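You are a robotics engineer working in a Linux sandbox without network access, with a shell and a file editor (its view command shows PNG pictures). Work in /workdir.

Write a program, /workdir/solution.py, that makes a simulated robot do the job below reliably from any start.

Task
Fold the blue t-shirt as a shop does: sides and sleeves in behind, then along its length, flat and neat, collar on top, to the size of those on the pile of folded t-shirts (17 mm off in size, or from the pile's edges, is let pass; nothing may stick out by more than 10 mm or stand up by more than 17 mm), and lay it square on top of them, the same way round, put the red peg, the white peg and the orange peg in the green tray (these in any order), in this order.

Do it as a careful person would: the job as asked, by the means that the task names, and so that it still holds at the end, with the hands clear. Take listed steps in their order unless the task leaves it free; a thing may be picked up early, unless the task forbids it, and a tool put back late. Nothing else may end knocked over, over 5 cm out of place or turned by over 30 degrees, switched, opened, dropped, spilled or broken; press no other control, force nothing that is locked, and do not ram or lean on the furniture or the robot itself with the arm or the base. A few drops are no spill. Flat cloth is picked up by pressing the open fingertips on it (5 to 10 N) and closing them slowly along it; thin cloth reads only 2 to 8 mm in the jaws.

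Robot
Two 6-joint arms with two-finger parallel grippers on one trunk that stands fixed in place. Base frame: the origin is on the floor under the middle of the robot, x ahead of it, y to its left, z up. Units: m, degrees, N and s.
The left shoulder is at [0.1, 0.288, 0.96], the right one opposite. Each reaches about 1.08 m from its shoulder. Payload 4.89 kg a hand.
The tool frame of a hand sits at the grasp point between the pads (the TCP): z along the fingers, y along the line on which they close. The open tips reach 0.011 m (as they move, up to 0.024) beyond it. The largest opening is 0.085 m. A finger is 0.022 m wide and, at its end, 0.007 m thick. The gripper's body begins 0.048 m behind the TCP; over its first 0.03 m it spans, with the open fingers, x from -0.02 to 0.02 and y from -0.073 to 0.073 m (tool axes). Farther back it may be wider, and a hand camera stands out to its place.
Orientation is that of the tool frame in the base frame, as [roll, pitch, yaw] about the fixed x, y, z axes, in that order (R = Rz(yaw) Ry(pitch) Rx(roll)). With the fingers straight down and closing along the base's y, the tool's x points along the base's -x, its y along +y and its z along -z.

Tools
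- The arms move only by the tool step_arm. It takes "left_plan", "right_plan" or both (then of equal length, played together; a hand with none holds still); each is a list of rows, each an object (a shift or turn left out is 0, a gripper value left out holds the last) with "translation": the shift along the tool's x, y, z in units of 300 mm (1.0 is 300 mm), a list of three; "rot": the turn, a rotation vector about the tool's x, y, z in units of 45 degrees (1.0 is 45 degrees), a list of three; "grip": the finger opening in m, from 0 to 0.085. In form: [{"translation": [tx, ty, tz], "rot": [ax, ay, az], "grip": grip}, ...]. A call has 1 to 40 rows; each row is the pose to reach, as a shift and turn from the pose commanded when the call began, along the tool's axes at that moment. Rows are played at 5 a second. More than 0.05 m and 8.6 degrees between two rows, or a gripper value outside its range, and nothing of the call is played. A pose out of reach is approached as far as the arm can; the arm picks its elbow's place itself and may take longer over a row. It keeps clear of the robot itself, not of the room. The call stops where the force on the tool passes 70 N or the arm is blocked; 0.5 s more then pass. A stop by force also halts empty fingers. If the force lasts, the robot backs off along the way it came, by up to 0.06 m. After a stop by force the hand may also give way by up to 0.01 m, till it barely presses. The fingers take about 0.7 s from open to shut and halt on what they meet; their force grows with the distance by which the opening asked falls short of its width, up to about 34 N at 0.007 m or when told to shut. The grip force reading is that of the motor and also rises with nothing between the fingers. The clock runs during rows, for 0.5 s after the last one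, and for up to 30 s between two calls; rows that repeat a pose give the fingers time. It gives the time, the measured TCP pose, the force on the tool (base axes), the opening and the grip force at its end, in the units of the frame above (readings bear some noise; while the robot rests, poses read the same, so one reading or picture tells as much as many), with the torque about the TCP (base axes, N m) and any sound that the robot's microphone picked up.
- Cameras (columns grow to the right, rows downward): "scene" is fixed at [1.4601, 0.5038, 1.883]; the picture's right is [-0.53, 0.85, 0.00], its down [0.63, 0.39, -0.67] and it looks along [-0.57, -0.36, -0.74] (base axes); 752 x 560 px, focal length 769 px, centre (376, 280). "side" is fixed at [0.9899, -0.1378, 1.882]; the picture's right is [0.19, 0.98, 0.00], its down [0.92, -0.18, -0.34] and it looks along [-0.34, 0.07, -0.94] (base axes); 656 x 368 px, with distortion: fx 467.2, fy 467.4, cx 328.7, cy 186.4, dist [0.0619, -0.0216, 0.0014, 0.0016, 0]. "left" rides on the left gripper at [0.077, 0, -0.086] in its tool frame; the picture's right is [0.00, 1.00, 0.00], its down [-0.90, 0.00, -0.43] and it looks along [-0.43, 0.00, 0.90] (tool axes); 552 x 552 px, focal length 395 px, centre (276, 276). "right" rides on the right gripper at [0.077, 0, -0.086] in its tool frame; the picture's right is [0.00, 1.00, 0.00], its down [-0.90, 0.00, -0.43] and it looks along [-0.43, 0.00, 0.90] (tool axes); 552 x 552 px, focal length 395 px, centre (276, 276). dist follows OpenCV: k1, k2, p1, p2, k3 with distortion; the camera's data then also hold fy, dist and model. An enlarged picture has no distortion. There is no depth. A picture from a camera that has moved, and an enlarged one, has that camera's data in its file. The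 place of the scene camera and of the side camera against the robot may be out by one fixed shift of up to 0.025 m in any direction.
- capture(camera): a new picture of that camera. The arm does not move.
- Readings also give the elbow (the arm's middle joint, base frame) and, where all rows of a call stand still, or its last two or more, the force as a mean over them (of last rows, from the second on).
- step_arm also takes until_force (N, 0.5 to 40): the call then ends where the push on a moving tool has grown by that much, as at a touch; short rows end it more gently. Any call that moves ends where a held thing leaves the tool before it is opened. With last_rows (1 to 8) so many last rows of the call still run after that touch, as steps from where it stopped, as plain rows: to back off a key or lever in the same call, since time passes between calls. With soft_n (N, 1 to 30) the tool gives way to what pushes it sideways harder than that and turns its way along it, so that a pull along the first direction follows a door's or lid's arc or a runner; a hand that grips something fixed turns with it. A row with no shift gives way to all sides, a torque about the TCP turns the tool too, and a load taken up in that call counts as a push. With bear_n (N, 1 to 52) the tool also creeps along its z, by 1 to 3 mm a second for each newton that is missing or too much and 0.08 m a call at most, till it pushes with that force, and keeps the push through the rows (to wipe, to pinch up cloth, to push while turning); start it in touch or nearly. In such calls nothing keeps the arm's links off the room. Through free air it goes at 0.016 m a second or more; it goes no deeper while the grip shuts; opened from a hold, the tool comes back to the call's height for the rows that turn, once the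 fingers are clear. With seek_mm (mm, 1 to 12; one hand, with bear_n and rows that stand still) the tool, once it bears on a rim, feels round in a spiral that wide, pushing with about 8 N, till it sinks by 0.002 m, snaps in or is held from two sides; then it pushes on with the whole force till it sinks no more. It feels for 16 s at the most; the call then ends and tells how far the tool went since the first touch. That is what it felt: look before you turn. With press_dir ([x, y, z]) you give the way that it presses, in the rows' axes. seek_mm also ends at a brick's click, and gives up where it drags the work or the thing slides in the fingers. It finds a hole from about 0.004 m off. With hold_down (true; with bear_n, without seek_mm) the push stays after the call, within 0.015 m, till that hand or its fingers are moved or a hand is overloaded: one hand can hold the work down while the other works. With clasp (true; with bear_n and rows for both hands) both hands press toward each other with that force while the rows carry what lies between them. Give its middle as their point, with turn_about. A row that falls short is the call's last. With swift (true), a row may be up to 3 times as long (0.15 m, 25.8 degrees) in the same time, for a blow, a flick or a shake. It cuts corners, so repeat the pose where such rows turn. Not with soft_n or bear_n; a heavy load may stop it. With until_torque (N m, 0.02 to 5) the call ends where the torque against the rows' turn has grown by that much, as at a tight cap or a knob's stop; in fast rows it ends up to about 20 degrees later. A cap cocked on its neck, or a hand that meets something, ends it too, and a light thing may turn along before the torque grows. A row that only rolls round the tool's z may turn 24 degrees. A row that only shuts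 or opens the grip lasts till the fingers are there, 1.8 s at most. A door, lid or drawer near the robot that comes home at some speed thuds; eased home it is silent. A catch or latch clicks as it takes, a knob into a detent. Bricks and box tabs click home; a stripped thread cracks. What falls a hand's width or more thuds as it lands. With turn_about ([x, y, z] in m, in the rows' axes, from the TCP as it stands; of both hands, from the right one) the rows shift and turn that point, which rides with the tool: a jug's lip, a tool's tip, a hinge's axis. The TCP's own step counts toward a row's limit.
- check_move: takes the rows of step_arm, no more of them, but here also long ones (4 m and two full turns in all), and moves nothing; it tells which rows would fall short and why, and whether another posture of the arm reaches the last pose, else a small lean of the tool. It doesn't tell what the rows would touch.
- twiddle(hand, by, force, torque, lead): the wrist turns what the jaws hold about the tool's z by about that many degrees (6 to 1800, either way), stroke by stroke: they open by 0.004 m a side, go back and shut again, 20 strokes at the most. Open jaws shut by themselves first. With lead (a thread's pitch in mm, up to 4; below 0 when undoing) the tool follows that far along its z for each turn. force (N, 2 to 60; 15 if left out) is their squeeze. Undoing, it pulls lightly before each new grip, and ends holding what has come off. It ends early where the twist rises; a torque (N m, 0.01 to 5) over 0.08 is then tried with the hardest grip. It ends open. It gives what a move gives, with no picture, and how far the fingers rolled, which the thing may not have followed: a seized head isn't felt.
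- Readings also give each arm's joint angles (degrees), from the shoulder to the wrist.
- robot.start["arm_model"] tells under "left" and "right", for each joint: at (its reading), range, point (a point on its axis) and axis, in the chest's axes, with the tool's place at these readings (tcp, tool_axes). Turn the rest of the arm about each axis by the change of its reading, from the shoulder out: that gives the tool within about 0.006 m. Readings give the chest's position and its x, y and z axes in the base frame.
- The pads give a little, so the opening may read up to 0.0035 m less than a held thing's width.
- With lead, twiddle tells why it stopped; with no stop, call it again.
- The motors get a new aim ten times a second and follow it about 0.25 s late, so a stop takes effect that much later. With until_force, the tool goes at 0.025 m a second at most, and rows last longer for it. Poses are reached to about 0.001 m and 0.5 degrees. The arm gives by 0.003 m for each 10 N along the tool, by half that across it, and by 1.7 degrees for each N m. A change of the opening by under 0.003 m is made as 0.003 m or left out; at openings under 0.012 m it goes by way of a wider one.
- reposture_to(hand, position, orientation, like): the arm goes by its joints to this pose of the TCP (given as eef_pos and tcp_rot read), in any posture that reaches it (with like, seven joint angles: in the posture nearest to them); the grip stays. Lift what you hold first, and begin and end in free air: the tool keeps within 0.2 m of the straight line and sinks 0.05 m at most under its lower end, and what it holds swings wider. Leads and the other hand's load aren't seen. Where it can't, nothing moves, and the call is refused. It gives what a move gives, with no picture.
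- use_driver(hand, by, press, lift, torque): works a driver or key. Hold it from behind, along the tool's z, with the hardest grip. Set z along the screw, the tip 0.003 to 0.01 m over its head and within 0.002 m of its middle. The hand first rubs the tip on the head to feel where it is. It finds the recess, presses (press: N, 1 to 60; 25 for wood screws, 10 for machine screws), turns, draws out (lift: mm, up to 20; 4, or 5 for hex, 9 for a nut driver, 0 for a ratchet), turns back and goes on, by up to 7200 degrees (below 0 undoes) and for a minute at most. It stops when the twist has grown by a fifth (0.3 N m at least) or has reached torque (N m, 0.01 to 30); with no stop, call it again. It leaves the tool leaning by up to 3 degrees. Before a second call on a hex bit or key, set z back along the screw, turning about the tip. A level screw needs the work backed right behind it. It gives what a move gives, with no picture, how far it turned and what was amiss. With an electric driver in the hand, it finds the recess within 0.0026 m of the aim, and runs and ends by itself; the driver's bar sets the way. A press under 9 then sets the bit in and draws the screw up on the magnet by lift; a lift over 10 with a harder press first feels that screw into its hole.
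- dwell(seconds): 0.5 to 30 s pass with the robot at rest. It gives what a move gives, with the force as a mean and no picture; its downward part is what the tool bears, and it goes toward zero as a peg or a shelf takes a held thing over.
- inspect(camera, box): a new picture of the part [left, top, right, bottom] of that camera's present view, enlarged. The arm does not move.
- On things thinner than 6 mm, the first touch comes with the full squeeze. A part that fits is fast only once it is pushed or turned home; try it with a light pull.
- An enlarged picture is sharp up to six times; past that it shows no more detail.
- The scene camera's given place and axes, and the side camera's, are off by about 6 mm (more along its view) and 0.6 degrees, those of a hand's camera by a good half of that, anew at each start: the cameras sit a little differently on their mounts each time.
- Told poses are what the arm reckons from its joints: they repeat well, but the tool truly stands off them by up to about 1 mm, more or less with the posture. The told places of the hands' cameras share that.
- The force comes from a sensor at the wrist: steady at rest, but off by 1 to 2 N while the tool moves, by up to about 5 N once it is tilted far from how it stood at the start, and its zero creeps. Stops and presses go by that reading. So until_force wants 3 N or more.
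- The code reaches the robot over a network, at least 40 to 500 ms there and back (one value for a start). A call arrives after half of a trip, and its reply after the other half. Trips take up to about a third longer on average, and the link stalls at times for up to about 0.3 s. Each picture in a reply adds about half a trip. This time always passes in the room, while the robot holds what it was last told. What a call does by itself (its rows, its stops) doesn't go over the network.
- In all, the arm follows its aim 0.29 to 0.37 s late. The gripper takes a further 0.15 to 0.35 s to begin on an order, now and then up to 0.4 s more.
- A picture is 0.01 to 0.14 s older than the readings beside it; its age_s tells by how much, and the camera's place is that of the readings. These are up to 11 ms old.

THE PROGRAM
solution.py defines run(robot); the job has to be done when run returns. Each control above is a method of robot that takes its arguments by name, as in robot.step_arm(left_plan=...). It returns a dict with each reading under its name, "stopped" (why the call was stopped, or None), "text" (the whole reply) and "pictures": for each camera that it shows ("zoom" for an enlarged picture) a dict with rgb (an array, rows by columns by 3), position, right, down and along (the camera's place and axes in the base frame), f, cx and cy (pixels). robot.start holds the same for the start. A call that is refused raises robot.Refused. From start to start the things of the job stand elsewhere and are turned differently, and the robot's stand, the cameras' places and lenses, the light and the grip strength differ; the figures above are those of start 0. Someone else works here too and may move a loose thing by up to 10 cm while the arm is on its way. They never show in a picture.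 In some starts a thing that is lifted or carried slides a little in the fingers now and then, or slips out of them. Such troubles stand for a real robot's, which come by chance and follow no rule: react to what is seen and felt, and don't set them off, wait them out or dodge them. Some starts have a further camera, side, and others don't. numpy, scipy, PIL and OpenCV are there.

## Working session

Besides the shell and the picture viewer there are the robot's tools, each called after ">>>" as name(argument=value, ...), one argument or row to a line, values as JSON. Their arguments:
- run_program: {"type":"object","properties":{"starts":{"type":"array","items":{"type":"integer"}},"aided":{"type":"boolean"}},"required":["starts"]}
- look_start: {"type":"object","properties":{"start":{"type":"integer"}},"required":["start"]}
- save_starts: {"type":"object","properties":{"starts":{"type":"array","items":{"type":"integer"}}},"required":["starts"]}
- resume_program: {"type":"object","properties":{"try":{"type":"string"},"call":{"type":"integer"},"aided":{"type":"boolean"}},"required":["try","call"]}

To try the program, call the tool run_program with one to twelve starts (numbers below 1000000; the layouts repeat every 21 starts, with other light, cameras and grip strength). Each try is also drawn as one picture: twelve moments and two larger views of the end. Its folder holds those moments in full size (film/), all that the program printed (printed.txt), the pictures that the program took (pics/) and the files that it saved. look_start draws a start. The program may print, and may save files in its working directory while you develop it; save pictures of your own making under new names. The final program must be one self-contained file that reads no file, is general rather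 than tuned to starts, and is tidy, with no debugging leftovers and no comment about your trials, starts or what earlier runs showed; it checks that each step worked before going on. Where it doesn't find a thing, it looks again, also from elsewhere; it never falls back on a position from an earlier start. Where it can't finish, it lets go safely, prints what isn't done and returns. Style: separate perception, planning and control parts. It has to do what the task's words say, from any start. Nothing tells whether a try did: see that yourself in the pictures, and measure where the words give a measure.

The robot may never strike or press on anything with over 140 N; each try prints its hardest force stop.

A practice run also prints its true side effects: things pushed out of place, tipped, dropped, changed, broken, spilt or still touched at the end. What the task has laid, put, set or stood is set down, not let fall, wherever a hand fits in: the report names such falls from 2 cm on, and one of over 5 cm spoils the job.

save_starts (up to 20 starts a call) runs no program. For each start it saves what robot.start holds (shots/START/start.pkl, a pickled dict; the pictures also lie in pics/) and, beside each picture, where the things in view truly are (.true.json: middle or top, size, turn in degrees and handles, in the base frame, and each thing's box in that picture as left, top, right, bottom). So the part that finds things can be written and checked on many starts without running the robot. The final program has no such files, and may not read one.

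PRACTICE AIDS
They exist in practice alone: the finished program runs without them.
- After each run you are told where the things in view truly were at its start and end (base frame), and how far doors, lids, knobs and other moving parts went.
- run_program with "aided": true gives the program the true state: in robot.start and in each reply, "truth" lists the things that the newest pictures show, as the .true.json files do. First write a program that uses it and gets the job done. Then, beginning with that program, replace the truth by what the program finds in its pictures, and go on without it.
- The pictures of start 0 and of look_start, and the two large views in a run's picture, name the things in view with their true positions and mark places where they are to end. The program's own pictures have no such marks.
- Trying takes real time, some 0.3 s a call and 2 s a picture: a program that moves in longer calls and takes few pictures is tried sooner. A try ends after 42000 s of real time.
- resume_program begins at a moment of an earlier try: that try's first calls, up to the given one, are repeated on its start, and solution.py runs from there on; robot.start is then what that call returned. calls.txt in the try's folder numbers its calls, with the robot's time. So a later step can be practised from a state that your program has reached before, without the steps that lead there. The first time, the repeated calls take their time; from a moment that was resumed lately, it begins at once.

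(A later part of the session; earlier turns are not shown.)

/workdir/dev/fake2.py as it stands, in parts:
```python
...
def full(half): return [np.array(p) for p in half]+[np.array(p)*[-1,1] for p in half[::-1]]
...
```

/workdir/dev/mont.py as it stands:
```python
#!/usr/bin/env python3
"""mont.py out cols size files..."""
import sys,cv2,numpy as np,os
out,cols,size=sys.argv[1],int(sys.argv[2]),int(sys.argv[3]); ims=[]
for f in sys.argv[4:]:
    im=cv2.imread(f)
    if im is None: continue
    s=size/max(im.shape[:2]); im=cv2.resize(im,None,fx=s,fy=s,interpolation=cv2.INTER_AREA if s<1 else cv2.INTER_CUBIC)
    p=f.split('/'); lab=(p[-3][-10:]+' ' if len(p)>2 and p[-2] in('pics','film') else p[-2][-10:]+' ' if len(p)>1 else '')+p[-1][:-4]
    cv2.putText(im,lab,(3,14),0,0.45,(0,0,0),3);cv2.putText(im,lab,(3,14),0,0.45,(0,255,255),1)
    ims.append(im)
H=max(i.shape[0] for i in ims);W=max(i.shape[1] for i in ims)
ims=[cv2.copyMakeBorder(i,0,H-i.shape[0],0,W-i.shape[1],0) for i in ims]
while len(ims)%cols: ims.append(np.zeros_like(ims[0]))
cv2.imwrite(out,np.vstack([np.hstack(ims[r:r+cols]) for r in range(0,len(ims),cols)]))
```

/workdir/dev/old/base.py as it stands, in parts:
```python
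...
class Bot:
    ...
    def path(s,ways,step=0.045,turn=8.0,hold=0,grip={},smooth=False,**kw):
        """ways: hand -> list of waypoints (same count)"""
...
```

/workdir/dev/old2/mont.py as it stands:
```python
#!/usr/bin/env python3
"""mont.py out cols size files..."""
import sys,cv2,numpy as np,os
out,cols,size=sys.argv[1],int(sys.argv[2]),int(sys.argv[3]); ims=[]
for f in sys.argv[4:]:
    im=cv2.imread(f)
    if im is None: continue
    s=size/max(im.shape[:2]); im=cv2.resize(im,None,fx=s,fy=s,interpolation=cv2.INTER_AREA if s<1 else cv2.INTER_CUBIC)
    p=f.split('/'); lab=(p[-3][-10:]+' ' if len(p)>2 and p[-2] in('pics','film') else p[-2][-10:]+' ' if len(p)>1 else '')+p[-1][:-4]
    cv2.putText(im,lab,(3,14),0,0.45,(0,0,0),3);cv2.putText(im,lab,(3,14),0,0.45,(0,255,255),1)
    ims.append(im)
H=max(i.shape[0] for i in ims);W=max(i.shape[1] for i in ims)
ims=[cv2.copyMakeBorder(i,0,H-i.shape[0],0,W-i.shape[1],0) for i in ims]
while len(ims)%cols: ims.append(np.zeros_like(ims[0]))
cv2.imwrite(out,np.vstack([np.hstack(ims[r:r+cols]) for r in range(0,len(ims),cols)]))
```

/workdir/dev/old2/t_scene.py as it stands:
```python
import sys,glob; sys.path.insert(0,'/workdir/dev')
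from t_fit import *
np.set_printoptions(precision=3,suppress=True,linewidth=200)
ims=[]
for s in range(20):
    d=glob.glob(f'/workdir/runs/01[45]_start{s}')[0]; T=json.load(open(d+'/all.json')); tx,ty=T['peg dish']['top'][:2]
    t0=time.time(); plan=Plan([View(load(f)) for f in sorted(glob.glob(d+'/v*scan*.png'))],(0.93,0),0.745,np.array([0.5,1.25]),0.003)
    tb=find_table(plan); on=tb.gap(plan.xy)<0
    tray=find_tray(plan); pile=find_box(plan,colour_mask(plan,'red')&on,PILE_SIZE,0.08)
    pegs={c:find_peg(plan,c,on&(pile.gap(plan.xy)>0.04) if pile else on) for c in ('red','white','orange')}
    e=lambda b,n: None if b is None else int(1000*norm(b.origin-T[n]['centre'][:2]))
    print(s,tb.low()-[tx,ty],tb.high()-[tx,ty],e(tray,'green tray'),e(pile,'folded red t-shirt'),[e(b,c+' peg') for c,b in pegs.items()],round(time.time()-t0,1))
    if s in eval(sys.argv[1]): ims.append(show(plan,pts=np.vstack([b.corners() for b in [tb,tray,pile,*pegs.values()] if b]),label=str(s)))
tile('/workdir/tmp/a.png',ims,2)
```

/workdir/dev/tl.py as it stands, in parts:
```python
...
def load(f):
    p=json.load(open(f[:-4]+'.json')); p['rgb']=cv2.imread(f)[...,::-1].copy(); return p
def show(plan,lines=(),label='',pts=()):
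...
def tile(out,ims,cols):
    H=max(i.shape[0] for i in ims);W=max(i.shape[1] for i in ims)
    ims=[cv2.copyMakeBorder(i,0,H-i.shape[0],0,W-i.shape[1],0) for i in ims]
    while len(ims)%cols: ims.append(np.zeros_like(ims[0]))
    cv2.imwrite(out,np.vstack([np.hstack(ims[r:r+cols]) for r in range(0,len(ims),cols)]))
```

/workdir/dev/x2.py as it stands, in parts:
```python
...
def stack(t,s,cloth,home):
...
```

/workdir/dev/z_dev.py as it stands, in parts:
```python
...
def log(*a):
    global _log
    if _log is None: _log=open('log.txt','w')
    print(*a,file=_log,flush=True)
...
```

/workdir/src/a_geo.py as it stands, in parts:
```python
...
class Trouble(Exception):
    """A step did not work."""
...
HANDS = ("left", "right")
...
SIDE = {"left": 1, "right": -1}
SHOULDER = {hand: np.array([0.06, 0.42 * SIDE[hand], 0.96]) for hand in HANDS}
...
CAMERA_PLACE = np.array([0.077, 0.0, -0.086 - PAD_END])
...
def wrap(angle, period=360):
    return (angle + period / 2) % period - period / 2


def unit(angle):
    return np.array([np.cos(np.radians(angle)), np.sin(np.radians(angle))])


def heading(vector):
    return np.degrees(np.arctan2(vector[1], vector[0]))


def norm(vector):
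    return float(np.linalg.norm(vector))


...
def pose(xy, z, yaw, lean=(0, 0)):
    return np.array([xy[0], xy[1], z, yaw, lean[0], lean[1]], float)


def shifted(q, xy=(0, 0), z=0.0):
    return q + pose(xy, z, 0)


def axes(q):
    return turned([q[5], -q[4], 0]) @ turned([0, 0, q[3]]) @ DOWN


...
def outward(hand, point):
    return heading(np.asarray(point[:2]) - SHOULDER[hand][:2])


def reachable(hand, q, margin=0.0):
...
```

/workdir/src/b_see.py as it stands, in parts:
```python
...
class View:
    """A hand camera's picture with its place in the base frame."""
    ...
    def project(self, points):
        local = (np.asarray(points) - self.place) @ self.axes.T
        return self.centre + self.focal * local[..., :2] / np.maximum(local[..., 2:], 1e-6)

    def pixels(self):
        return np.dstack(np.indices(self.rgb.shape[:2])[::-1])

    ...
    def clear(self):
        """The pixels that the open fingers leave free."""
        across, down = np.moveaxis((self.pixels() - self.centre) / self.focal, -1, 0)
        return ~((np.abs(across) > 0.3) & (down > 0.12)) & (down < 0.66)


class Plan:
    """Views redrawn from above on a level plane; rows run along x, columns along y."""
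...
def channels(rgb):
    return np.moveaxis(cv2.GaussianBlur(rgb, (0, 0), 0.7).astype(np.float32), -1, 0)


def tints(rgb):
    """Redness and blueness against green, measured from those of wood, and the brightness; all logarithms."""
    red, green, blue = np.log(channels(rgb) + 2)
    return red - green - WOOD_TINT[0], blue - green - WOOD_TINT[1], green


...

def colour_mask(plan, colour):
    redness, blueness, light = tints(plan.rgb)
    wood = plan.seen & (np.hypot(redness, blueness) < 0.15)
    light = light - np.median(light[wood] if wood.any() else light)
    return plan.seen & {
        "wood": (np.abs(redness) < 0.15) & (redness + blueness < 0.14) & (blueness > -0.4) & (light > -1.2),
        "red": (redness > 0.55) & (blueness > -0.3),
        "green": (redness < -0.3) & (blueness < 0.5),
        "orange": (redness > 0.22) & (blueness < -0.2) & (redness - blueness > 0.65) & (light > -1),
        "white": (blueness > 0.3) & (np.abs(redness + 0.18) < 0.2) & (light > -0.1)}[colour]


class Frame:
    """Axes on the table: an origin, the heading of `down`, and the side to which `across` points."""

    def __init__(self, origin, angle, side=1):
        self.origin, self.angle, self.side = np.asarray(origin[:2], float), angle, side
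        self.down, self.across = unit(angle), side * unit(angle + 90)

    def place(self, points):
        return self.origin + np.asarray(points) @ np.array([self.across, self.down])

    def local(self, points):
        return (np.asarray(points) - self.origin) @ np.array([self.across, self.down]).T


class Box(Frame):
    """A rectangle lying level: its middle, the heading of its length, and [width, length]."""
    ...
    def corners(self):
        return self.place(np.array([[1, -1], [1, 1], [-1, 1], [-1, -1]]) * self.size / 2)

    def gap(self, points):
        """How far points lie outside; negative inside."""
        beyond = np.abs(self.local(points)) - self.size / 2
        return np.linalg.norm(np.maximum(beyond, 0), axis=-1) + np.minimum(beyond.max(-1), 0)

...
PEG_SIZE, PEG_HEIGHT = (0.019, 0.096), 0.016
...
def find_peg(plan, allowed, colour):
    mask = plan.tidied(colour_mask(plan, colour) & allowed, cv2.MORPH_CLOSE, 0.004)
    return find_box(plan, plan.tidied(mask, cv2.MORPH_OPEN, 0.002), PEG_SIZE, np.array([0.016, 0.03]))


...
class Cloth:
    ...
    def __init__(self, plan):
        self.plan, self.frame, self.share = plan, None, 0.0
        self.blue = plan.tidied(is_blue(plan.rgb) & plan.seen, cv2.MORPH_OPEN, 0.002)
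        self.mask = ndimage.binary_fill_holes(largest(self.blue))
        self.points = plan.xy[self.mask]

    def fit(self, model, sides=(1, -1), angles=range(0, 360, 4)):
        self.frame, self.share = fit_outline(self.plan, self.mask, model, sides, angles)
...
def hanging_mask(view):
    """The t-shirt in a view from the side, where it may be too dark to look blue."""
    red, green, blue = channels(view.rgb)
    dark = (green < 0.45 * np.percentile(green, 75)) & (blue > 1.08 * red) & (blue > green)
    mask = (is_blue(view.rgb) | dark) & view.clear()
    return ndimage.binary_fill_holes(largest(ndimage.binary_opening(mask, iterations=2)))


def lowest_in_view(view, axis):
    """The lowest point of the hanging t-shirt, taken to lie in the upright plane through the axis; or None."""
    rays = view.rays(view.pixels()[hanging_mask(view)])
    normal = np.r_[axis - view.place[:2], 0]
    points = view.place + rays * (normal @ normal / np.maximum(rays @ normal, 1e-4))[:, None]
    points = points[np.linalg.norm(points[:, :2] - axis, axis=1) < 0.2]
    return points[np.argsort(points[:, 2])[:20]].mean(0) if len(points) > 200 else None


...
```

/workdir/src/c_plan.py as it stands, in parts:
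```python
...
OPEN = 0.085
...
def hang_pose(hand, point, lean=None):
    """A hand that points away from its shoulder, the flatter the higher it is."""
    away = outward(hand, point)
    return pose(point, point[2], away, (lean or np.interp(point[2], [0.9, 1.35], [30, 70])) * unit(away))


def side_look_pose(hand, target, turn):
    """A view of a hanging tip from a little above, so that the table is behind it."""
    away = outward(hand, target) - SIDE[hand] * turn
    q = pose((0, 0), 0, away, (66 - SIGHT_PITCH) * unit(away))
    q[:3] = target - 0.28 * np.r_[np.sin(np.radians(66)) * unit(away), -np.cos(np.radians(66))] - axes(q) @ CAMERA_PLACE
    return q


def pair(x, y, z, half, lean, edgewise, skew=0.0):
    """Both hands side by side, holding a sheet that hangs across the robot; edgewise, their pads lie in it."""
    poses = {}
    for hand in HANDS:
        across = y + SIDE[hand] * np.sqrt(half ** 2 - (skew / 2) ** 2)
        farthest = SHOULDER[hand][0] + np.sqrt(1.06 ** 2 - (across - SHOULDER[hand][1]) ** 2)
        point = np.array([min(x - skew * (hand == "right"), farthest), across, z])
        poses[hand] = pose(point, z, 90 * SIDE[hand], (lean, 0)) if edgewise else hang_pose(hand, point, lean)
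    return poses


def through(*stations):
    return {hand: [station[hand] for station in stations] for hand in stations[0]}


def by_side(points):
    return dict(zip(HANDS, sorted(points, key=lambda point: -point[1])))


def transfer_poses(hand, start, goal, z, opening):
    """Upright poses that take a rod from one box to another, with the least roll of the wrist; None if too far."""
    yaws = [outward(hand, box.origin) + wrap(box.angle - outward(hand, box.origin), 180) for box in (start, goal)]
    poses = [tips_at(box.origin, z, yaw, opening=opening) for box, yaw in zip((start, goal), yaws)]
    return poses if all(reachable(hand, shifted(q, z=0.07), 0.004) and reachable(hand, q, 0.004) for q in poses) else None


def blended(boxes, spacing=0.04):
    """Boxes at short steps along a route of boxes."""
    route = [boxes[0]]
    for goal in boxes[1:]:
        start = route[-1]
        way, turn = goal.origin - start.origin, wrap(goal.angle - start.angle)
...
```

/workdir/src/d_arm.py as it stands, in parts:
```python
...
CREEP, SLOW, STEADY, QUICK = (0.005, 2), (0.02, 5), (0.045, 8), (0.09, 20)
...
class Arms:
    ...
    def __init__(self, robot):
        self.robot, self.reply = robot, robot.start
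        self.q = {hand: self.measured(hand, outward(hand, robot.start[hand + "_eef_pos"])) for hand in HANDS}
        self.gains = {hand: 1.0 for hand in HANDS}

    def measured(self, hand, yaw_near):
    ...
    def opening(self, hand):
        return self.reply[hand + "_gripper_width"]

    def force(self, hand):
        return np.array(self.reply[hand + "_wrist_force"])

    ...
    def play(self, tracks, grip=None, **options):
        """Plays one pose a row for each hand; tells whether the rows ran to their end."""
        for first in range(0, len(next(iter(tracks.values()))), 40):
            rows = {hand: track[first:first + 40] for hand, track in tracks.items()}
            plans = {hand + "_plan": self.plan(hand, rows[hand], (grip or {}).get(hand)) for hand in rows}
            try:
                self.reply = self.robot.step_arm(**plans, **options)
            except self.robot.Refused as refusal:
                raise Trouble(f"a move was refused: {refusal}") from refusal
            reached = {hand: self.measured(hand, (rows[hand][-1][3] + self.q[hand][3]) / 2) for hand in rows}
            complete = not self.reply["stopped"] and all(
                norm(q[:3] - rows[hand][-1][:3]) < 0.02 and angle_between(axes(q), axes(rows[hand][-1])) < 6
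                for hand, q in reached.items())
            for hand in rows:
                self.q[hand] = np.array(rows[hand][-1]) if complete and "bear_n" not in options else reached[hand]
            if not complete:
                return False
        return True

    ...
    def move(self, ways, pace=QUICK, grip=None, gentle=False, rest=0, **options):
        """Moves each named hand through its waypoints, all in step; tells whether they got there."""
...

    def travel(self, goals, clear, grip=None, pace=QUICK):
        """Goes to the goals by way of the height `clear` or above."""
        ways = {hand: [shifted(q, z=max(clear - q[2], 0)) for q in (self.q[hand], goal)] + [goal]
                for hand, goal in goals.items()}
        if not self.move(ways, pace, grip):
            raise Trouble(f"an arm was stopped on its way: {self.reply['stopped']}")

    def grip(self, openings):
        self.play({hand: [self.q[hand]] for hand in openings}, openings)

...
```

View /workdir/tmp/b.png

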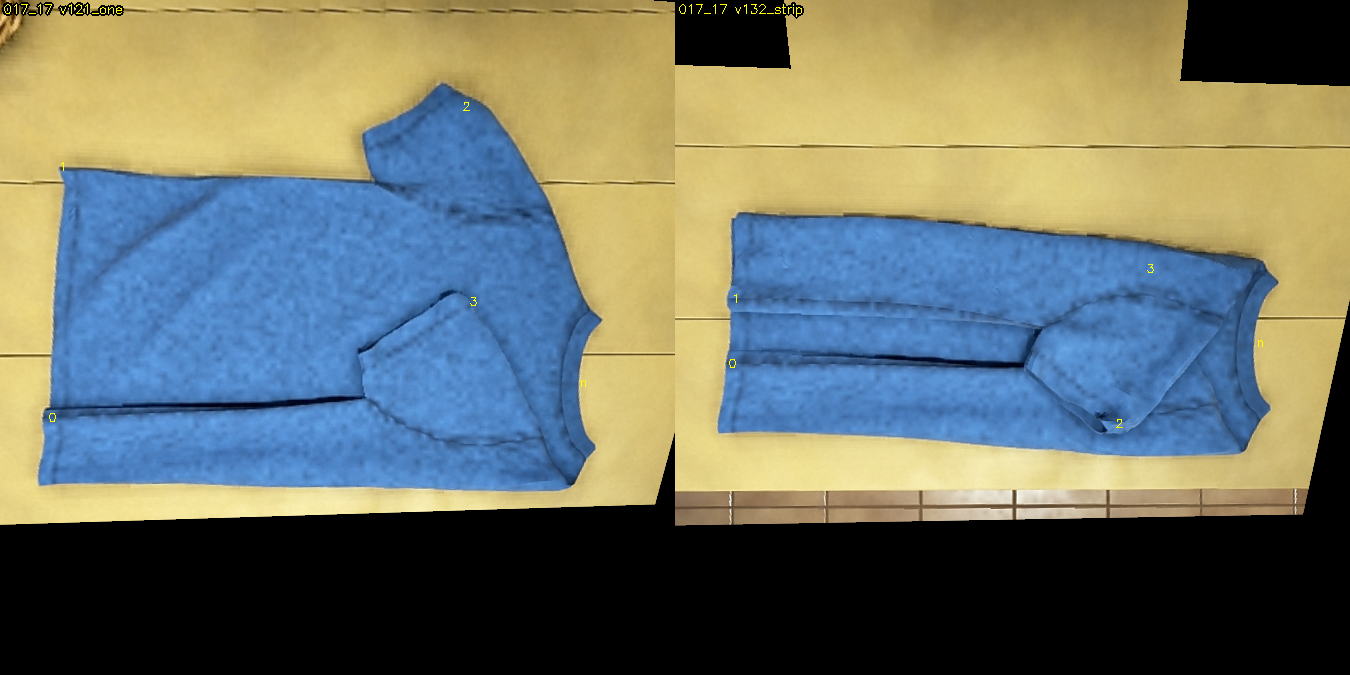

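View /workdir/tmp/c.png

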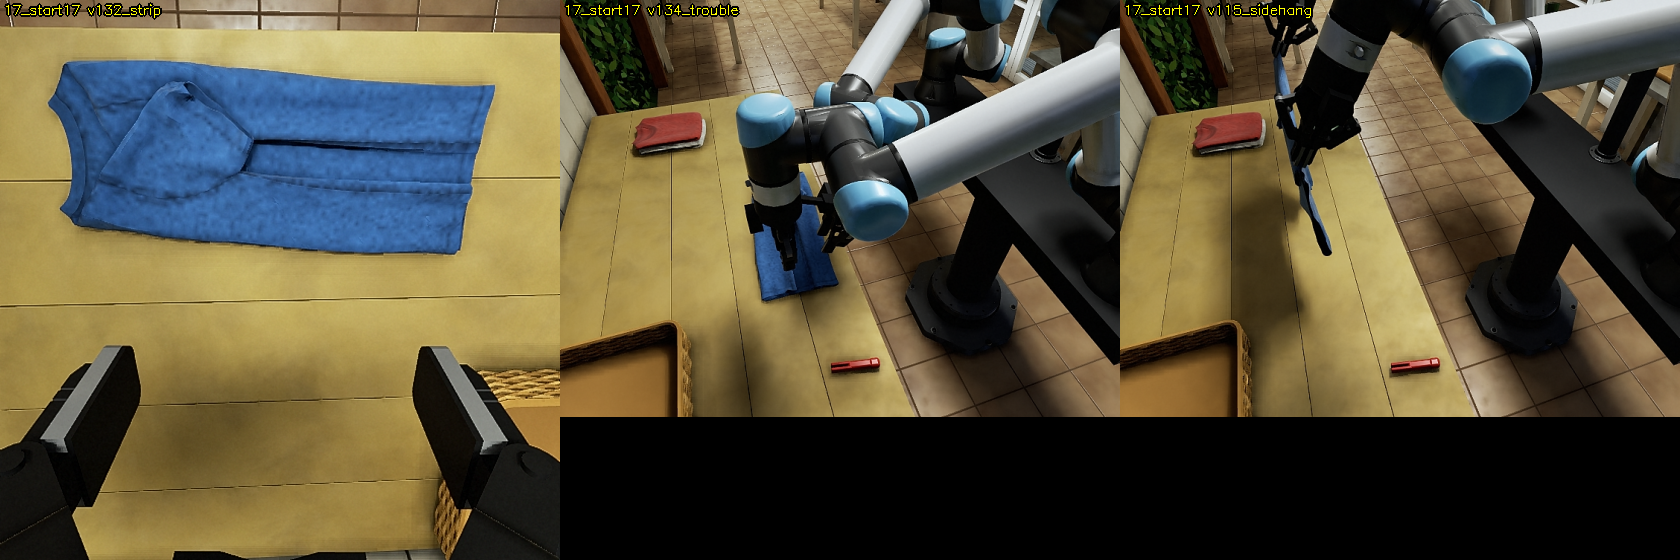

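```bash
cd /workdir
cat > tmp/t.py <<'EOF'
exec(open('/workdir/dev/tl.py').read())
ims=[]
for n in (17,23,25,27):
    p=load(f'/workdir/runs/017_start4/v{n:03d}_the_orange_peg.png'); v=View(p,np.array(p['gains']))
    plan=Plan([v],[0.68,0.49],0.752,0.26,0.0015); r,b,l=tints(plan.rgb)
    c=((np.array([0.623,0.462] if n>17 else [0.707,0.486])-plan.corner)/plan.step).astype(int); print(p['gains'],r[c[0],c[1]-12:c[1]+12:4],b[c[0],c[1]-12:c[1]+12:4])
    box,m=find_peg(plan,plan.xy[...,0]>0.58,'orange'); print(n,m,box and (box.origin,box.size))
    im=show(plan); im[colour_mask(plan,'orange')[::-1,::-1]]=(255,0,255); ims.append(im)
tile('/workdir/tmp/a.png',ims,4)
EOF
python tmp/t.py
```

```text
[1.0117192388767788, 1.0, 1.0692990365576125] [0.435 0.423 0.528 0.554 0.555 0.562] [-0.14  -0.137 -0.677 -0.726 -0.802 -0.781]
17 0.1921268583963736 (array([0.706, 0.487]), array([0.016, 0.094]))
[1.0117192388767788, 1.0, 1.0692990365576125] [0.197 0.154 0.207 0.15  0.143 0.163] [0.28  0.312 0.259 0.317 0.283 0.248]
23 1.0 None
[1.0117192388767788, 1.0, 1.0692990365576125] [0.241 0.199 0.174 0.172 0.174 0.174] [0.187 0.177 0.197 0.193 0.2   0.189]
25 1.0 None
[1.0117192388767788, 1.0, 1.0692990365576125] [0.425 0.379 0.468 0.402 0.373 0.361] [-0.043 -0.016 -0.201 -0.09  -0.034 -0.01 ]
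27 1.0 None
```

View /workdir/tmp/a.png

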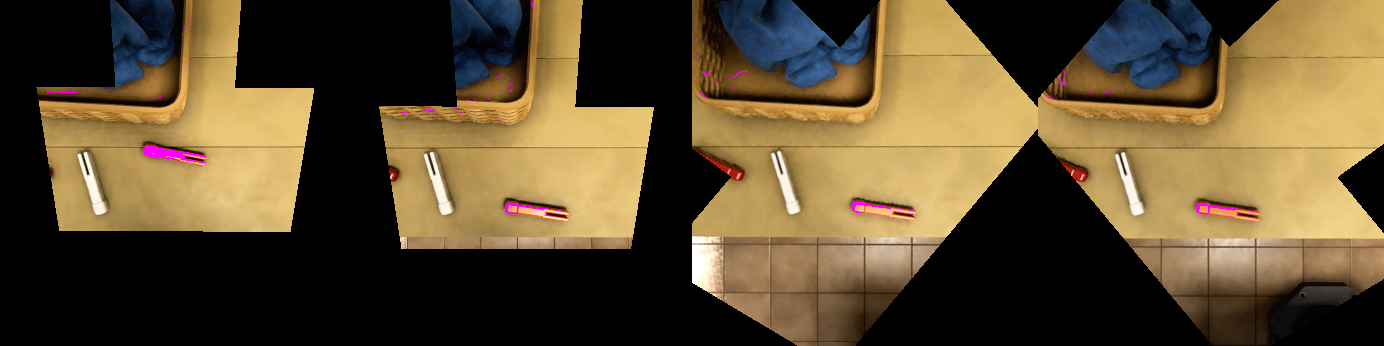

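```bash
cd /workdir; cat > dev/t_peg.py <<'EOF'
exec(open('/workdir/dev/tl.py').read())
fs=sorted(glob.glob('/workdir/runs/01[6-9]*/v*_peg.png')+glob.glob('/workdir/runs/02*/v*_peg.png')+glob.glob('/workdir/runs/01[6-9]*/v00[2-9]_scan.png'))
S={c:[] for c in('red','white','orange','wood','wicker')}; bad=0; n=0; errs=[]
for f in fs:
    p=load(f)
    if 'gains' not in p or not p.get('all'): continue
    if 'scan' in f:
        g=[load(x) for x in sorted(glob.glob(os.path.dirname(f)+'/v01[0-9]_the*.png'))]; k=int(f[-12:-9]) in (2,5,8)
        p['gains']=g[0 if k else 1].get('gains',1) if len(g)>1 else 1
    v=View(p,np.array(p['gains'])); T={t['name']:t for t in p['all']}
    for c in ('red','white','orange'):
        t=T.get(c+' peg')
        if not t or t['centre'][2]>0.75 or t['centre'][2]<0.74: continue
        b=Box(t['centre'],t['yaw'],PEG_SIZE); u=v.project(np.c_[b.corners(),np.full(4,0.752)]).astype(int)
        if u.min()<2 or u.max()>549 or not v.clear()[u[:,1],u[:,0]].all(): continue
        plan=Plan([v],b.origin+[0.03,0.03],0.752,0.26,0.0015 if 'peg' in f else 0.002)
        edge=0.63 if any(f'start{k}/' in f for k in(0,2,3,7,11)) else 0.58
        box,m=find_peg(plan,plan.xy[...,0]>edge,c); n+=1
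        if box is None or norm(box.origin-b.origin)>0.012: bad+=1; print('BAD',f[14:],c,round(m,2),box and box.origin-b.origin)
        else: errs.append((m,norm(box.origin-b.origin),abs(wrap(box.angle-b.angle,180))))
        r,g,bl=channels(plan.rgb); hue=(g-bl)/np.maximum(r-bl,1); gap=b.gap(plan.xy); w=(gap>0.015)&(gap<0.03)&plan.seen; ins=(gap<-0.004)&(r>0.5*np.median(r[w]))
        S[c].append([*np.percentile(hue[ins],[15,85]),np.percentile(((r-bl)/r)[ins],15),np.median(r[ins])/np.median(r[w])]); S['wood'].append([*np.percentile(hue[w],[15,85]),np.percentile(((r-bl)/r)[w],15),1])
print(n,'bad',bad,np.percentile(errs,[50,95,100],axis=0))
if len(sys.argv)>1:
  for c in S:
    if S[c]: print(c,np.percentile(S[c],[0,5,50,95,100],axis=0).T)
EOF
python dev/t_peg.py 1 2>&1 | tail -40
```

```text
/workdir/dev/t_peg.py:22: RuntimeWarning: divide by zero encountered in divide
  S[c].append([*np.percentile(hue[ins],[15,85]),np.percentile(((r-bl)/r)[ins],15),np.median(r[ins])/np.median(r[w])]); S['wood'].append([*np.percentile(hue[w],[15,85]),np.percentile(((r-bl)/r)[w],15),1])
/workdir/dev/t_peg.py:22: RuntimeWarning: invalid value encountered in divide
  S[c].append([*np.percentile(hue[ins],[15,85]),np.percentile(((r-bl)/r)[ins],15),np.median(r[ins])/np.median(r[w])]); S['wood'].append([*np.percentile(hue[w],[15,85]),np.percentile(((r-bl)/r)[w],15),1])
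BAD 017_start1/v017_the_orange_peg.png orange 0.92 [ 0.015 -0.005]
BAD 017_start10/v005_scan.png orange 0.94 [-0.006  0.012]
BAD 017_start10/v027_the_orange_peg.png orange 1.0 None
BAD 017_start4/v023_the_orange_peg.png orange 1.0 None
BAD 017_start4/v025_the_orange_peg.png orange 1.0 None
BAD 017_start4/v027_the_orange_peg.png orange 1.0 None
288 bad 6 [[0.105 0.004 0.581]
 [0.266 0.009 2.   ]
 [0.815 0.012 4.603]]
red [[0.023 0.04  0.067 0.088 0.106]
 [0.065 0.082 0.111 0.532 0.647]
 [0.603 0.646 0.789 0.875 0.904]
 [0.614 0.757 0.92  1.162 1.338]]
white [[-9.     0.471  0.625  0.714  0.833]
 [ 0.591  0.6    0.692  1.     4.   ]
 [-0.077  0.003  0.121  0.195  0.21 ]
 [ 0.798  1.096  1.351  1.597  1.933]]
orange [[0.271 0.325 0.363 0.418 0.426]
 [0.326 0.361 0.416 0.521 0.651]
 [0.523 0.641 0.791 0.875 0.898]
 [0.653 0.994 1.188 1.487 1.842]]
wood [[0.516 0.609 0.646 0.67  0.69 ]
 [0.648 0.654 0.676 0.701 0.737]
 [0.463 0.499 0.544 0.6   0.615]
 [1.    1.    1.    1.    1.   ]]
```

```bash
cd /workdir; python - <<'EOF'
p='src/b_see.py'; s=open(p).read()
old=s[s.index("def colour_mask"):s.index("class Frame:")]
new='''def colour_mask(plan, colour):
    """Reds are told apart by their hue, which a sheen does not change."""
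    redness, blueness, light = tints(plan.rgb)
    wood = plan.seen & (np.hypot(redness, blueness) < 0.15)
    light = light - np.median(light[wood] if wood.any() else light)
    red, green, blue = channels(plan.rgb)
    hue, strong = (green - blue) / np.maximum(red - blue, 1), red - blue > 0.4 * red + 4
    return plan.seen & {
        "wood": (np.abs(redness) < 0.15) & (redness + blueness < 0.14) & (blueness > -0.4) & (light > -1.2),
        "red": strong & (hue < 0.21),
        "orange": strong & (hue > 0.23) & (hue < 0.48) & (light > -1),
        "green": (redness < -0.3) & (blueness < 0.5),
        "white": (blueness > 0.3) & (np.abs(redness + 0.18) < 0.2) & (light > -0.1)}[colour]


'''
s=s.replace(old,new); open(p,'w').write(s)
EOF
python dev/t_peg.py 2>&1 | grep -v Warn | tail; cat dev/t_pile.py | head -20; python dev/t_scene.py "[0]" | cut -c1-220
```

```text
  S[c].append([*np.percentile(hue[ins],[15,85]),np.percentile(((r-bl)/r)[ins],15),np.median(r[ins])/np.median(r[w])]); S['wood'].append([*np.percentile(hue[w],[15,85]),np.percentile(((r-bl)/r)[w],15),1])
  S[c].append([*np.percentile(hue[ins],[15,85]),np.percentile(((r-bl)/r)[ins],15),np.median(r[ins])/np.median(r[w])]); S['wood'].append([*np.percentile(hue[w],[15,85]),np.percentile(((r-bl)/r)[w],15),1])
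BAD 016_start13/v005_scan.png red 0.21 [-0.    -0.013]
BAD 016_start16/v051_the_orange_peg.png red 0.06 [ 0.207 -0.157]
BAD 017_start1/v003_scan.png orange 1.0 None
BAD 017_start1/v017_the_orange_peg.png orange 0.94 [ 0.015 -0.004]
BAD 017_start16/v051_the_red_peg.png red 0.1 [ 0.199 -0.058]
288 bad 5 [[0.099 0.004 0.565]
 [0.257 0.009 2.   ]
 [0.371 0.012 4.603]]
exec(open('/workdir/dev/tl.py').read())
ims=[]
for s in (0,1,4,7,13,16):
    d=glob.glob(f'/workdir/runs/01[45]_start{s}')[0]; T=json.load(open(d+'/all.json'))
    G={h:white_balance([load(f) for f in sorted(glob.glob(d+f'/v*scan?{h}.png'))]) for h in 'lr'}
    t=T['folded red t-shirt']; plan=Plan([View(load(glob.glob(d+'/v*pile.png')[0]),G['r'])],t['centre'],0.778,0.17,0.001)
    b=Box(t['centre'],t['yaw']-90,PILE_SIZE); m=ndimage.binary_fill_holes(largest(colour_mask(plan,'red'))); L=b.local(plan.xy[m]); print(s,L.min(0),L.max(0),Box.around(plan.xy[m]).size)
    ims.append(show(plan,[(plan.xy[m^ndimage.binary_erosion(m)],(255,255,255))],str(s),b.corners()))
for s in (0,1,4,7,13,16):
    d=glob.glob(f'/workdir/runs/01[45]_start{s}')[0]; T=json.load(open(d+'/all.json'))
    G={h:white_balance([load(f) for f in sorted(glob.glob(d+f'/v*scan?{h}.png'))]) for h in 'lr'}
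    t=T['wicker basket']; plan=Plan([View(load(glob.glob(d+'/v*basket.png')[0]),G['l'])],t['centre'],0.805,0.25,0.0015)
    b=Box(t['centre'],t['yaw'],BASKET_SIZE)
    mask = plan.tidied((colour_mask(plan, "wicker") | is_blue(plan.rgb)), cv2.MORPH_CLOSE, 0.008)
    m = largest(plan.tidied(ndimage.binary_fill_holes(mask), cv2.MORPH_OPEN, 0.02))
    ims.append(show(plan,[(plan.xy[m^ndimage.binary_erosion(m)],(255,255,255))],str(s),b.corners()))
tile('/workdir/tmp/a.png',ims,4)
0 [ 0.06 -0.12] [ 0.1  -0.12] [-3. -1.  2.  2.] 4/0/0.03 6/-1/0.07 43/-1/0.92 3/1/0.17 4/2/0.05 4/-0/0.03 | 5/-1/0.06 6/1/0.89 3.7
1 [ 0.06 -0.1 ] [ 0.06 -0.04] [ 4.  4.  0. -2.] 4/0/0.15 None 5/1/0.91 4/-1/0.20 5/-1/0.05 4/-0/0.10 | 2/0/0.20 6/-1/0.87 3.9
2 [-0.05  0.06] [-0.08  0.13] [ 3.  4. -7.  7.] 2/0/0.03 2/0/0.05 4/-1/0.90 2/2/0.37 2/1/0.07 5/-2/0.06 | 2/1/0.20 2/1/0.87 3.5
3 [ 0.07 -0.14] [ 0.12 -0.14] [ 3. -2.  2.  1.] 3/0/0.09 5/1/0.09 8/-1/0.90 3/-1/0.12 4/-2/0.05 6/1/0.02 | 3/1/0.10 3/1/0.89 4.0
4 [0.01 0.07] [0.04 0.02] [-2. -4. -2.  0.] 7/0/0.08 5/1/0.08 18/-1/0.91 6/1/0.23 5/1/0.08 4/0/0.08 | 2/-0/0.11 4/3/0.86 3.7
5 [ 0.02 -0.05] [-0.   -0.02] [ 4. -1. 10. -1.] 6/0/0.03 5/-2/0.38 8/1/0.92 7/-0/0.11 3/-2/0.19 5/-0/0.04 | 3/0/0.06 6/1/0.89 4.1
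6 [-0.01 -0.01] [ 0.05 -0.05] [-2.  1. -5.  2.] 2/0/0.09 10/-1/0.23 11/-3/0.91 3/-2/0.23 4/1/0.06 7/-0/0.12 | 8/1/0.36 5/1/0.86 3.7
7 [ 0.03 -0.04] [-0.  0.] [-3.  3.  2.  1.] 2/0/0.03 None 7/-1/0.92 3/-1/0.09 5/-1/0.03 4/-1/0.08 | 2/0/0.05 2/-1/0.86 3.8
8 [-0.09  0.07] [-0.07  0.06] [-2. -1. -5.  8.] 5/0/0.08 9/-2/0.23 17/-1/0.92 7/-0/0.06 7/0/0.02 11/-1/0.11 | 5/2/0.23 8/5/0.89 3.7
9 [0.02 0.01] [-0.06  0.1 ] [-5. -1.  0. -2.] 3/0/0.10 4/0/0.06 917/7/0.91 10/-1/0.10 10/-2/0.09 11/0/0.08 | 3/-0/0.06 6/1/0.87 3.8
10 [ 0.07 -0.14] [ 0.02 -0.1 ] [-5.  2. -5.  3.] 2/0/0.09 6/-1/0.23 7/0/0.89 6/-1/0.18 7/-1/0.04 6/0/0.06 | 3/-1/0.15 6/-2/0.86 4.6
11 [ 0.04 -0.05] [ 0.01 -0.01] [-1. -4.  4.  6.] 6/0/0.03 6/1/0.37 244/8/0.92 4/-0/0.13 5/0/0.06 4/0/0.01 | 5/1/0.05 8/0/0.88 3.5
12 [ 0.07 -0.13] [ 0.07 -0.11] [-2.  7. -5.  4.] 2/0/0.08 4/-0/0.35 11/2/0.90 5/-1/0.16 3/-1/0.05 6/0/0.11 | 4/1/0.09 4/2/0.87 3.9
13 [ 0.04 -0.13] [ 0.   -0.07] [-5. -4. 10. -6.] 3/0/0.03 1/1/0.03 14/0/0.90 1/-1/0.20 11/-2/0.07 4/1/0.09 | 0/1/0.02 9/4/0.89 3.6
14 [ 0.01 -0.  ] [ 0.09 -0.02] [ 1.  1. -2.  4.] 4/0/0.20 4/1/0.08 5/0/0.91 6/2/0.20 3/-1/0.04 2/-1/0.09 | 3/2/0.28 3/0/0.87 3.7
15 [ 0.04 -0.04] [0.04 0.02] [-2.  1.  0.  5.] 3/0/0.08 4/-0/0.13 6/0/0.90 4/0/0.16 3/-1/0.04 4/-1/0.03 | 4/2/0.15 2/0/0.88 3.7
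16 [0.02 0.  ] [0.01 0.04] [4. 6. 0. 6.] 4/0/0.08 4/-0/0.19 5/0/0.88 8/1/0.04 2/-1/0.04 8/0/0.11 | 4/3/0.20 6/-2/0.88 3.9
17 [ 0.11 -0.13] [ 0.09 -0.06] [ 1.  3. -5.  6.] 2/0/0.08 7/2/0.39 10/1/0.89 1089/11/0.21 2/-1/0.01 2/-0/0.09 | None 3/-1/0.86 3.4
18 [ 0.01 -0.04] [ 0.03 -0.02] [-5. -1.  0.  5.] 2/0/0.03 1/2/0.08 10/-1/0.89 7/1/0.22 8/-1/0.02 1/0/0.06 | 3/2/0.20 7/1/0.86 3.8
19 [ 0.07 -0.13] [ 0.1  -0.11] [4. 2. 0. 0.] 6/0/0.09 1/-2/0.18 12/-1/0.90 6/1/0.27 4/1/0.00 5/-1/0.15 | 2/-2/0.15 5/-1/0.88 4.0
```

```bash
cd /workdir; python - <<'EOF'
p='src/b_see.py'; s=open(p).read()
s=s.replace('''"red": strong & (hue < 0.21),''','''"red": (redness > 0.55) & (blueness > -0.3),''').replace('"""Reds are told apart by their hue, which a sheen does not change."""','"""Orange is told from wood by its hue, which a sheen does not change."""')
open(p,'w').write(s)
EOF
python dev/t_peg.py 2>&1 | grep -v "Warn\|S\[c" | tail; python dev/mont.py tmp/a.png 4 420 runs/017_start1/v017_the_orange_peg.png runs/017_start1/v003_scan.png runs/017_start16/v051_the_red_peg.png runs/017_start7/v04[13]*.png;  python - <<'EOF'
exec(open('/workdir/dev/tl.py').read())
p=load('/workdir/runs/017_start1/v017_the_orange_peg.png'); v=View(p,np.array(p['gains']))
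P=np.c_[np.linspace(0.60,0.73,14),0.008-np.linspace(-0.066,0.064,14)*0.176,np.full(14,0.755)]; u=v.project(P).astype(int); print(v.rgb[u[:,1],u[:,0]].tolist(), v.rgb[u[:,1],u[:,0]+40].tolist())
EOF
```

```text
BAD 017_start1/v003_scan.png orange 1.0 None
BAD 017_start1/v017_the_orange_peg.png orange 0.94 [ 0.015 -0.004]
288 bad 2 [[0.091 0.004 0.565]
 [0.209 0.009 2.   ]
 [0.324 0.012 4.603]]
[[234, 194, 115], [234, 194, 113], [218, 177, 100], [255, 204, 132], [238, 117, 18], [255, 178, 84], [255, 162, 64], [255, 158, 57], [255, 147, 50], [252, 147, 65], [255, 145, 60], [219, 114, 37], [228, 187, 111], [203, 161, 78]] [[238, 203, 124], [237, 200, 119], [240, 204, 120], [241, 202, 118], [228, 192, 113], [229, 193, 110], [231, 192, 111], [227, 188, 106], [223, 187, 103], [207, 168, 88], [219, 177, 92], [217, 175, 91], [226, 184, 106], [220, 178, 98]]
```

View /workdir/tmp/a.png

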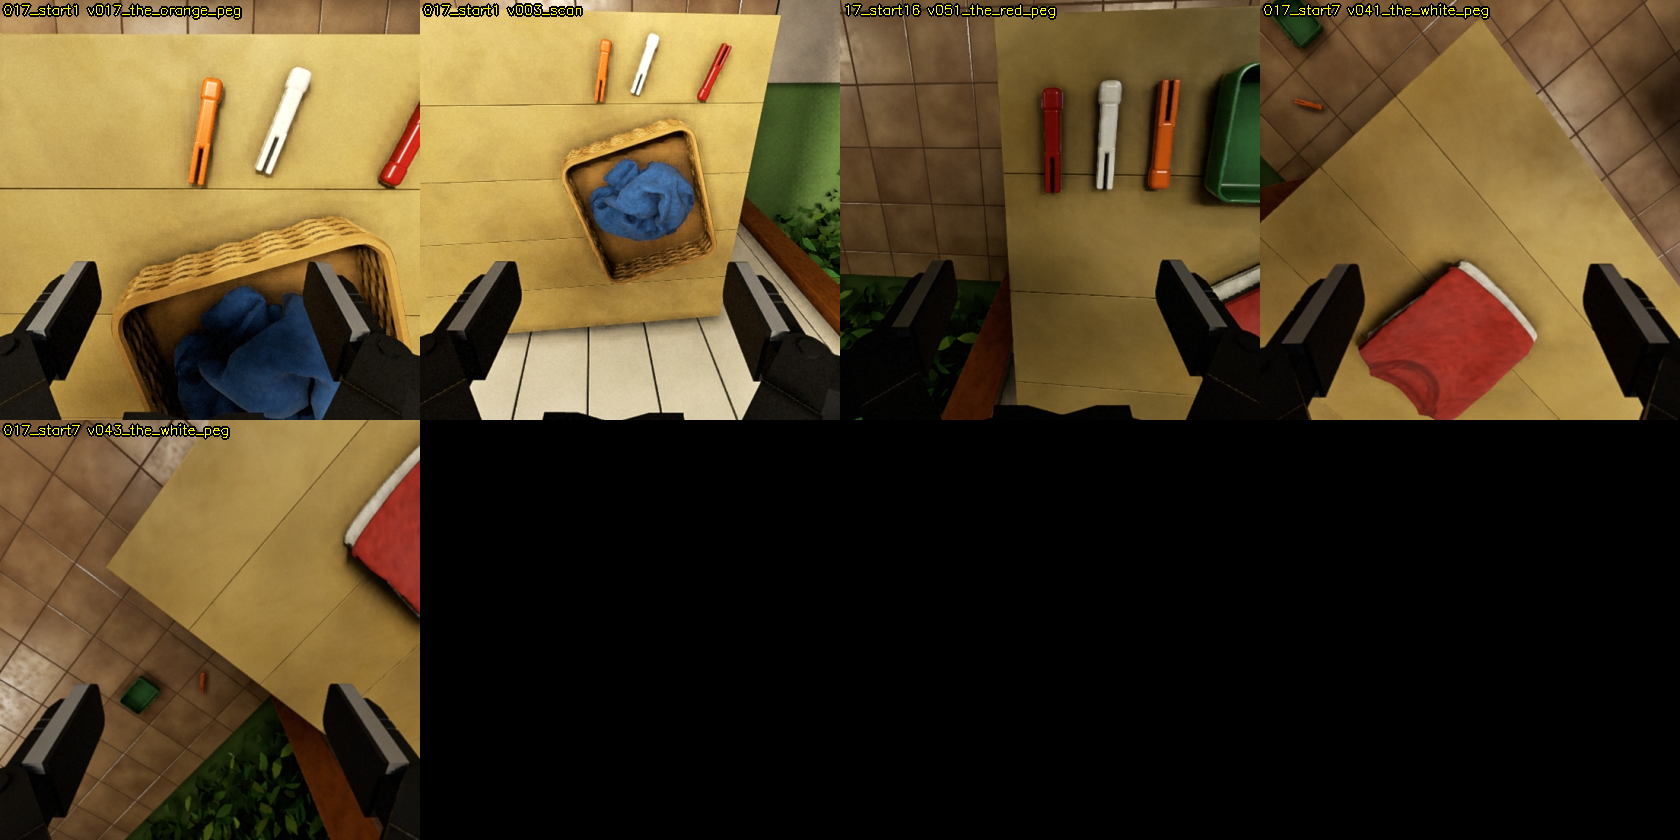

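```bash
cd /workdir; cp -r src dev/src17; python - <<'EOF'
p='src/b_see.py'; s=open(p).read()
s=s.replace('''    hue, strong = (green - blue) / np.maximum(red - blue, 1), red - blue > 0.4 * red + 4
''','''    hue, strong = (green - blue) / np.maximum(red - blue, 1), red - blue > 0.4 * red + 4
    clipped = red > 0.96 * red.max()
''').replace('strong & (hue > 0.23) & (hue < 0.48) & (light > -1)','strong & (hue > 0.23) & (hue < np.where(clipped, 0.6, 0.48)) & (light > -1)')
s=s[:s.index("def lowest_in_view(")]+'''def lowest_point(views):
    """The lowest tip of the hanging t-shirt and the level way from it into the cloth above; None if it is not seen.

    The lowest plane through both cameras that touches the cloth does so at the same point in both pictures.
    """
    masks = [hanging_mask(view) for view in views]
    if min(mask.sum() for mask in masks) < 500:
        return None
    base = views[1].place - views[0].place
    ahead = np.cross(base, [0, 0, 1])
    up = np.cross(ahead, base)
    sights = []
    for view, mask in zip(views, masks):
        rays = view.rays(view.pixels()[mask])
        sights.append(rays[np.argsort(rays @ up / np.abs(rays @ ahead))[:12]].mean(0))
    depths = np.linalg.lstsq(np.stack([sights[0], -sights[1]], 1), base, rcond=None)[0]
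    first, second = (view.place + depth * sight for view, depth, sight in zip(views, depths, sights))
    if norm(first - second) > 0.012 or not 0.12 < depths.min() <= depths.max() < 0.55:
        return None
    tip, span = (first + second) / 2, np.arange(-0.04, 0.041, 0.002)
    offsets = np.stack(np.meshgrid(span, span, [0.02]), -1).reshape(-1, 3)
    offsets = offsets[np.linalg.norm(offsets, axis=1) < 0.045]
    for view, mask in zip(views, masks):
        offsets = offsets[ndimage.map_coordinates(mask, view.project(tip + offsets).T[::-1], order=0)]
    return tip, offsets[:, :2].sum(0) / max(len(offsets), 1)
'''
s=s.replace('''        self.points = plan.xy[self.mask]
''','''        self.points = plan.xy[self.mask]
        self.whole = not (ndimage.binary_dilation(self.mask, iterations=3) & ~ndimage.binary_erosion(plan.seen)).any()
''')
open(p,'w').write(s)

p='src/c_plan.py'; s=open(p).read()
old=s[s.index("def side_look_pose"):s.index("def through")]
new='''def side_look_pose(hand, target, turn):
    """A view of a hanging tip from a little above."""
    away = outward(hand, target) - SIDE[hand] * turn
    q = pose((0, 0), 0, away, 56 * unit(away))
    q[:3] = target - np.r_[0.3 * unit(away), -0.075] - axes(q) @ CAMERA_PLACE
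    return q


def catch_pose(hand, tip, inward):
    """Nearly level fingers round a hanging tip, pointing along the cloth if it spreads to one side."""
    away = outward(hand, tip)
    turn = SIDE[hand] * wrap(away - heading(inward)) if norm(inward) > 0.012 else 0
    away -= SIDE[hand] * np.clip(turn, -15, 50)
    q = pose(tip[:2] + inward * min(1, 0.008 / (norm(inward) + 1e-6)), tip[2] + 0.018, away, 70 * unit(away))
    q[:3] += 0.016 * axes(q)[:, 2]
    return q


def pair(x, y, z, half, lean, edgewise):
    """Both hands side by side, holding a sheet that hangs across the robot; edgewise, their pads lie in it."""
    poses = {}
    for hand in HANDS:
        across = y + SIDE[hand] * half
        farthest = SHOULDER[hand][0] + np.sqrt(1.06 ** 2 - (across - SHOULDER[hand][1]) ** 2)
        point = np.array([min(x, farthest), across, z])
        poses[hand] = pose(point, z, 90 * SIDE[hand], (lean, 0)) if edgewise else hang_pose(hand, point, lean)
    return poses


def arc(start, end, z, yaw, lean):
    """Poses that turn a flap over from the start pose to a point, ending at that height, yaw and lean."""
    way = end - start[:2]
    return [pose(start[:2] + way * (1 - unit(180 * share)[0]) / 2,
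                 start[2] + (z - start[2]) * share + 0.45 * norm(way) * unit(180 * share)[1],
                 start[3] + (yaw - start[3]) * share, start[4:] + (lean - start[4:]) * share ** 1.5)
            for share in (0.11, 0.28, 0.5, 0.72, 0.86, 1)]


'''
s=s.replace(old,new); open(p,'w').write(s)

p='src/d_arm.py'; s=open(p).read()
s=s.replace('''        self.gains = {hand: 1.0 for hand in HANDS}
''','''        self.gains = dict.fromkeys(HANDS, 1.0)
        self.asked = dict.fromkeys(HANDS, OPEN)
''')
s=s.replace('''    def force(self, hand):''','''    def holds(self, hand):
        """Whether the hand was told to shut and has something between its fingers."""
        return self.asked[hand] == 0 and self.opening(hand) > 0.001

    def force(self, hand):''')
s=s.replace('''        for first in range(0, len(next(iter(tracks.values()))), 40):''','''        self.asked.update(grip or {})
        for first in range(0, len(next(iter(tracks.values()))), 40):''')
old=s[s.index("    def travel("):s.index("    def grip(")]
new='''    def travel(self, goals, clear, grip=None):
        """Goes to the goals by way of the height `clear` or above; hands close together part sideways."""
        def raised(poses):
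            close = len(poses) == 2 and norm(poses["left"][:3] - poses["right"][:3]) < 0.22
            return {hand: shifted(q, [0, 0.12 * SIDE[hand] * close], max(clear - q[2], 0)) for hand, q in poses.items()}

        if not self.move(through(raised({hand: self.q[hand] for hand in goals}), raised(goals), goals), QUICK, grip):
            raise Trouble(f"an arm was stopped on its way: {self.reply['stopped']}")

'''
s=s.replace(old,new)
s=s.replace('''            if not complete:
                return False''','''            if not complete:
                if not self.reply["stopped"]: log('   SHORT', self.reply["text"][:400])  #dev
                return False''')
open(p,'w').write(s)
EOF
python dev/t_peg.py 2>&1 | grep -v "Warn\|S\[c" | tail -5
python - <<'EOF'
exec(open('/workdir/dev/tl.py').read())
for s,a,b in [(0,61,63),(0,101,103),(0,122,124),(13,63,65),(13,97,99),(13,105,107),(16,95,97),(16,116,118),(9,61,63),(9,102,104),(10,95,97),(2,61,63),(2,103,105),(11,90,92),(11,104,106)]:
    ps=[load(f'/workdir/runs/017_start{s}/v{n:03d}_hang.png') for n in (a,b)]; V=[View(p,np.array(p['gains'])) for p in ps]
    r=lowest_point(V); h='right' if V[0].place[1]<-0.1 or (V[0].place[1]<r[0][1]) else 'left'; q=catch_pose(h,*r); print(s,a,h,r[0],r[1],round(heading(r[1])),q[3].round(),round(outward(h,q)),reachable(h,q))
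EOF
```

```text
288 bad 0 [[0.089 0.004 0.565]
 [0.199 0.009 2.   ]
 [0.316 0.012 4.603]]
0 61 right [ 0.751 -0.062  0.875] [0.015 0.002] 6 12.0 27 True
0 101 left [ 0.686 -0.039  0.919] [ 0.017 -0.001] -4 -21.0 -36 True
0 122 left [ 0.752 -0.084  0.894] [ 0.004 -0.005] -50 -36.0 -36 True
13 63 right [ 0.716 -0.131  0.862] [0.015 0.004] 14 14.0 23 True
13 97 left [ 0.619 -0.077  0.872] [0.018 0.003] 11 -27.0 -41 True
13 105 left [ 0.633 -0.09   0.871] [ 0.018 -0.   ] -2 -27.0 -41 True
16 95 left [ 0.648 -0.006  0.917] [ 0.002 -0.014] -82 -82.0 -37 True
16 116 left [ 0.65  -0.051  0.905] [ 0.011 -0.002] -8 -39.0 -38 True
9 61 right [ 0.727 -0.029  0.879] [ 0.014 -0.003] -13 15.0 30 True
9 102 left [ 0.718 -0.064  0.904] [-0.003 -0.006] -121 -36.0 -37 True
10 95 right [0.737 0.089 0.883] [0.015 0.   ] 0 22.0 36 True
2 61 right [ 0.815 -0.03   0.9  ] [ 0.005 -0.003] -29 27.0 27 True
2 103 left [ 0.712 -0.037  0.875] [ 0.004 -0.013] -72 -72.0 -36 True
11 90 left [0.719 0.118 0.926] [ 0.008 -0.005] -30 -25.0 -25 True
11 104 left [0.746 0.132 0.883] [ 0.    -0.016] -88 -73.0 -24 True
```

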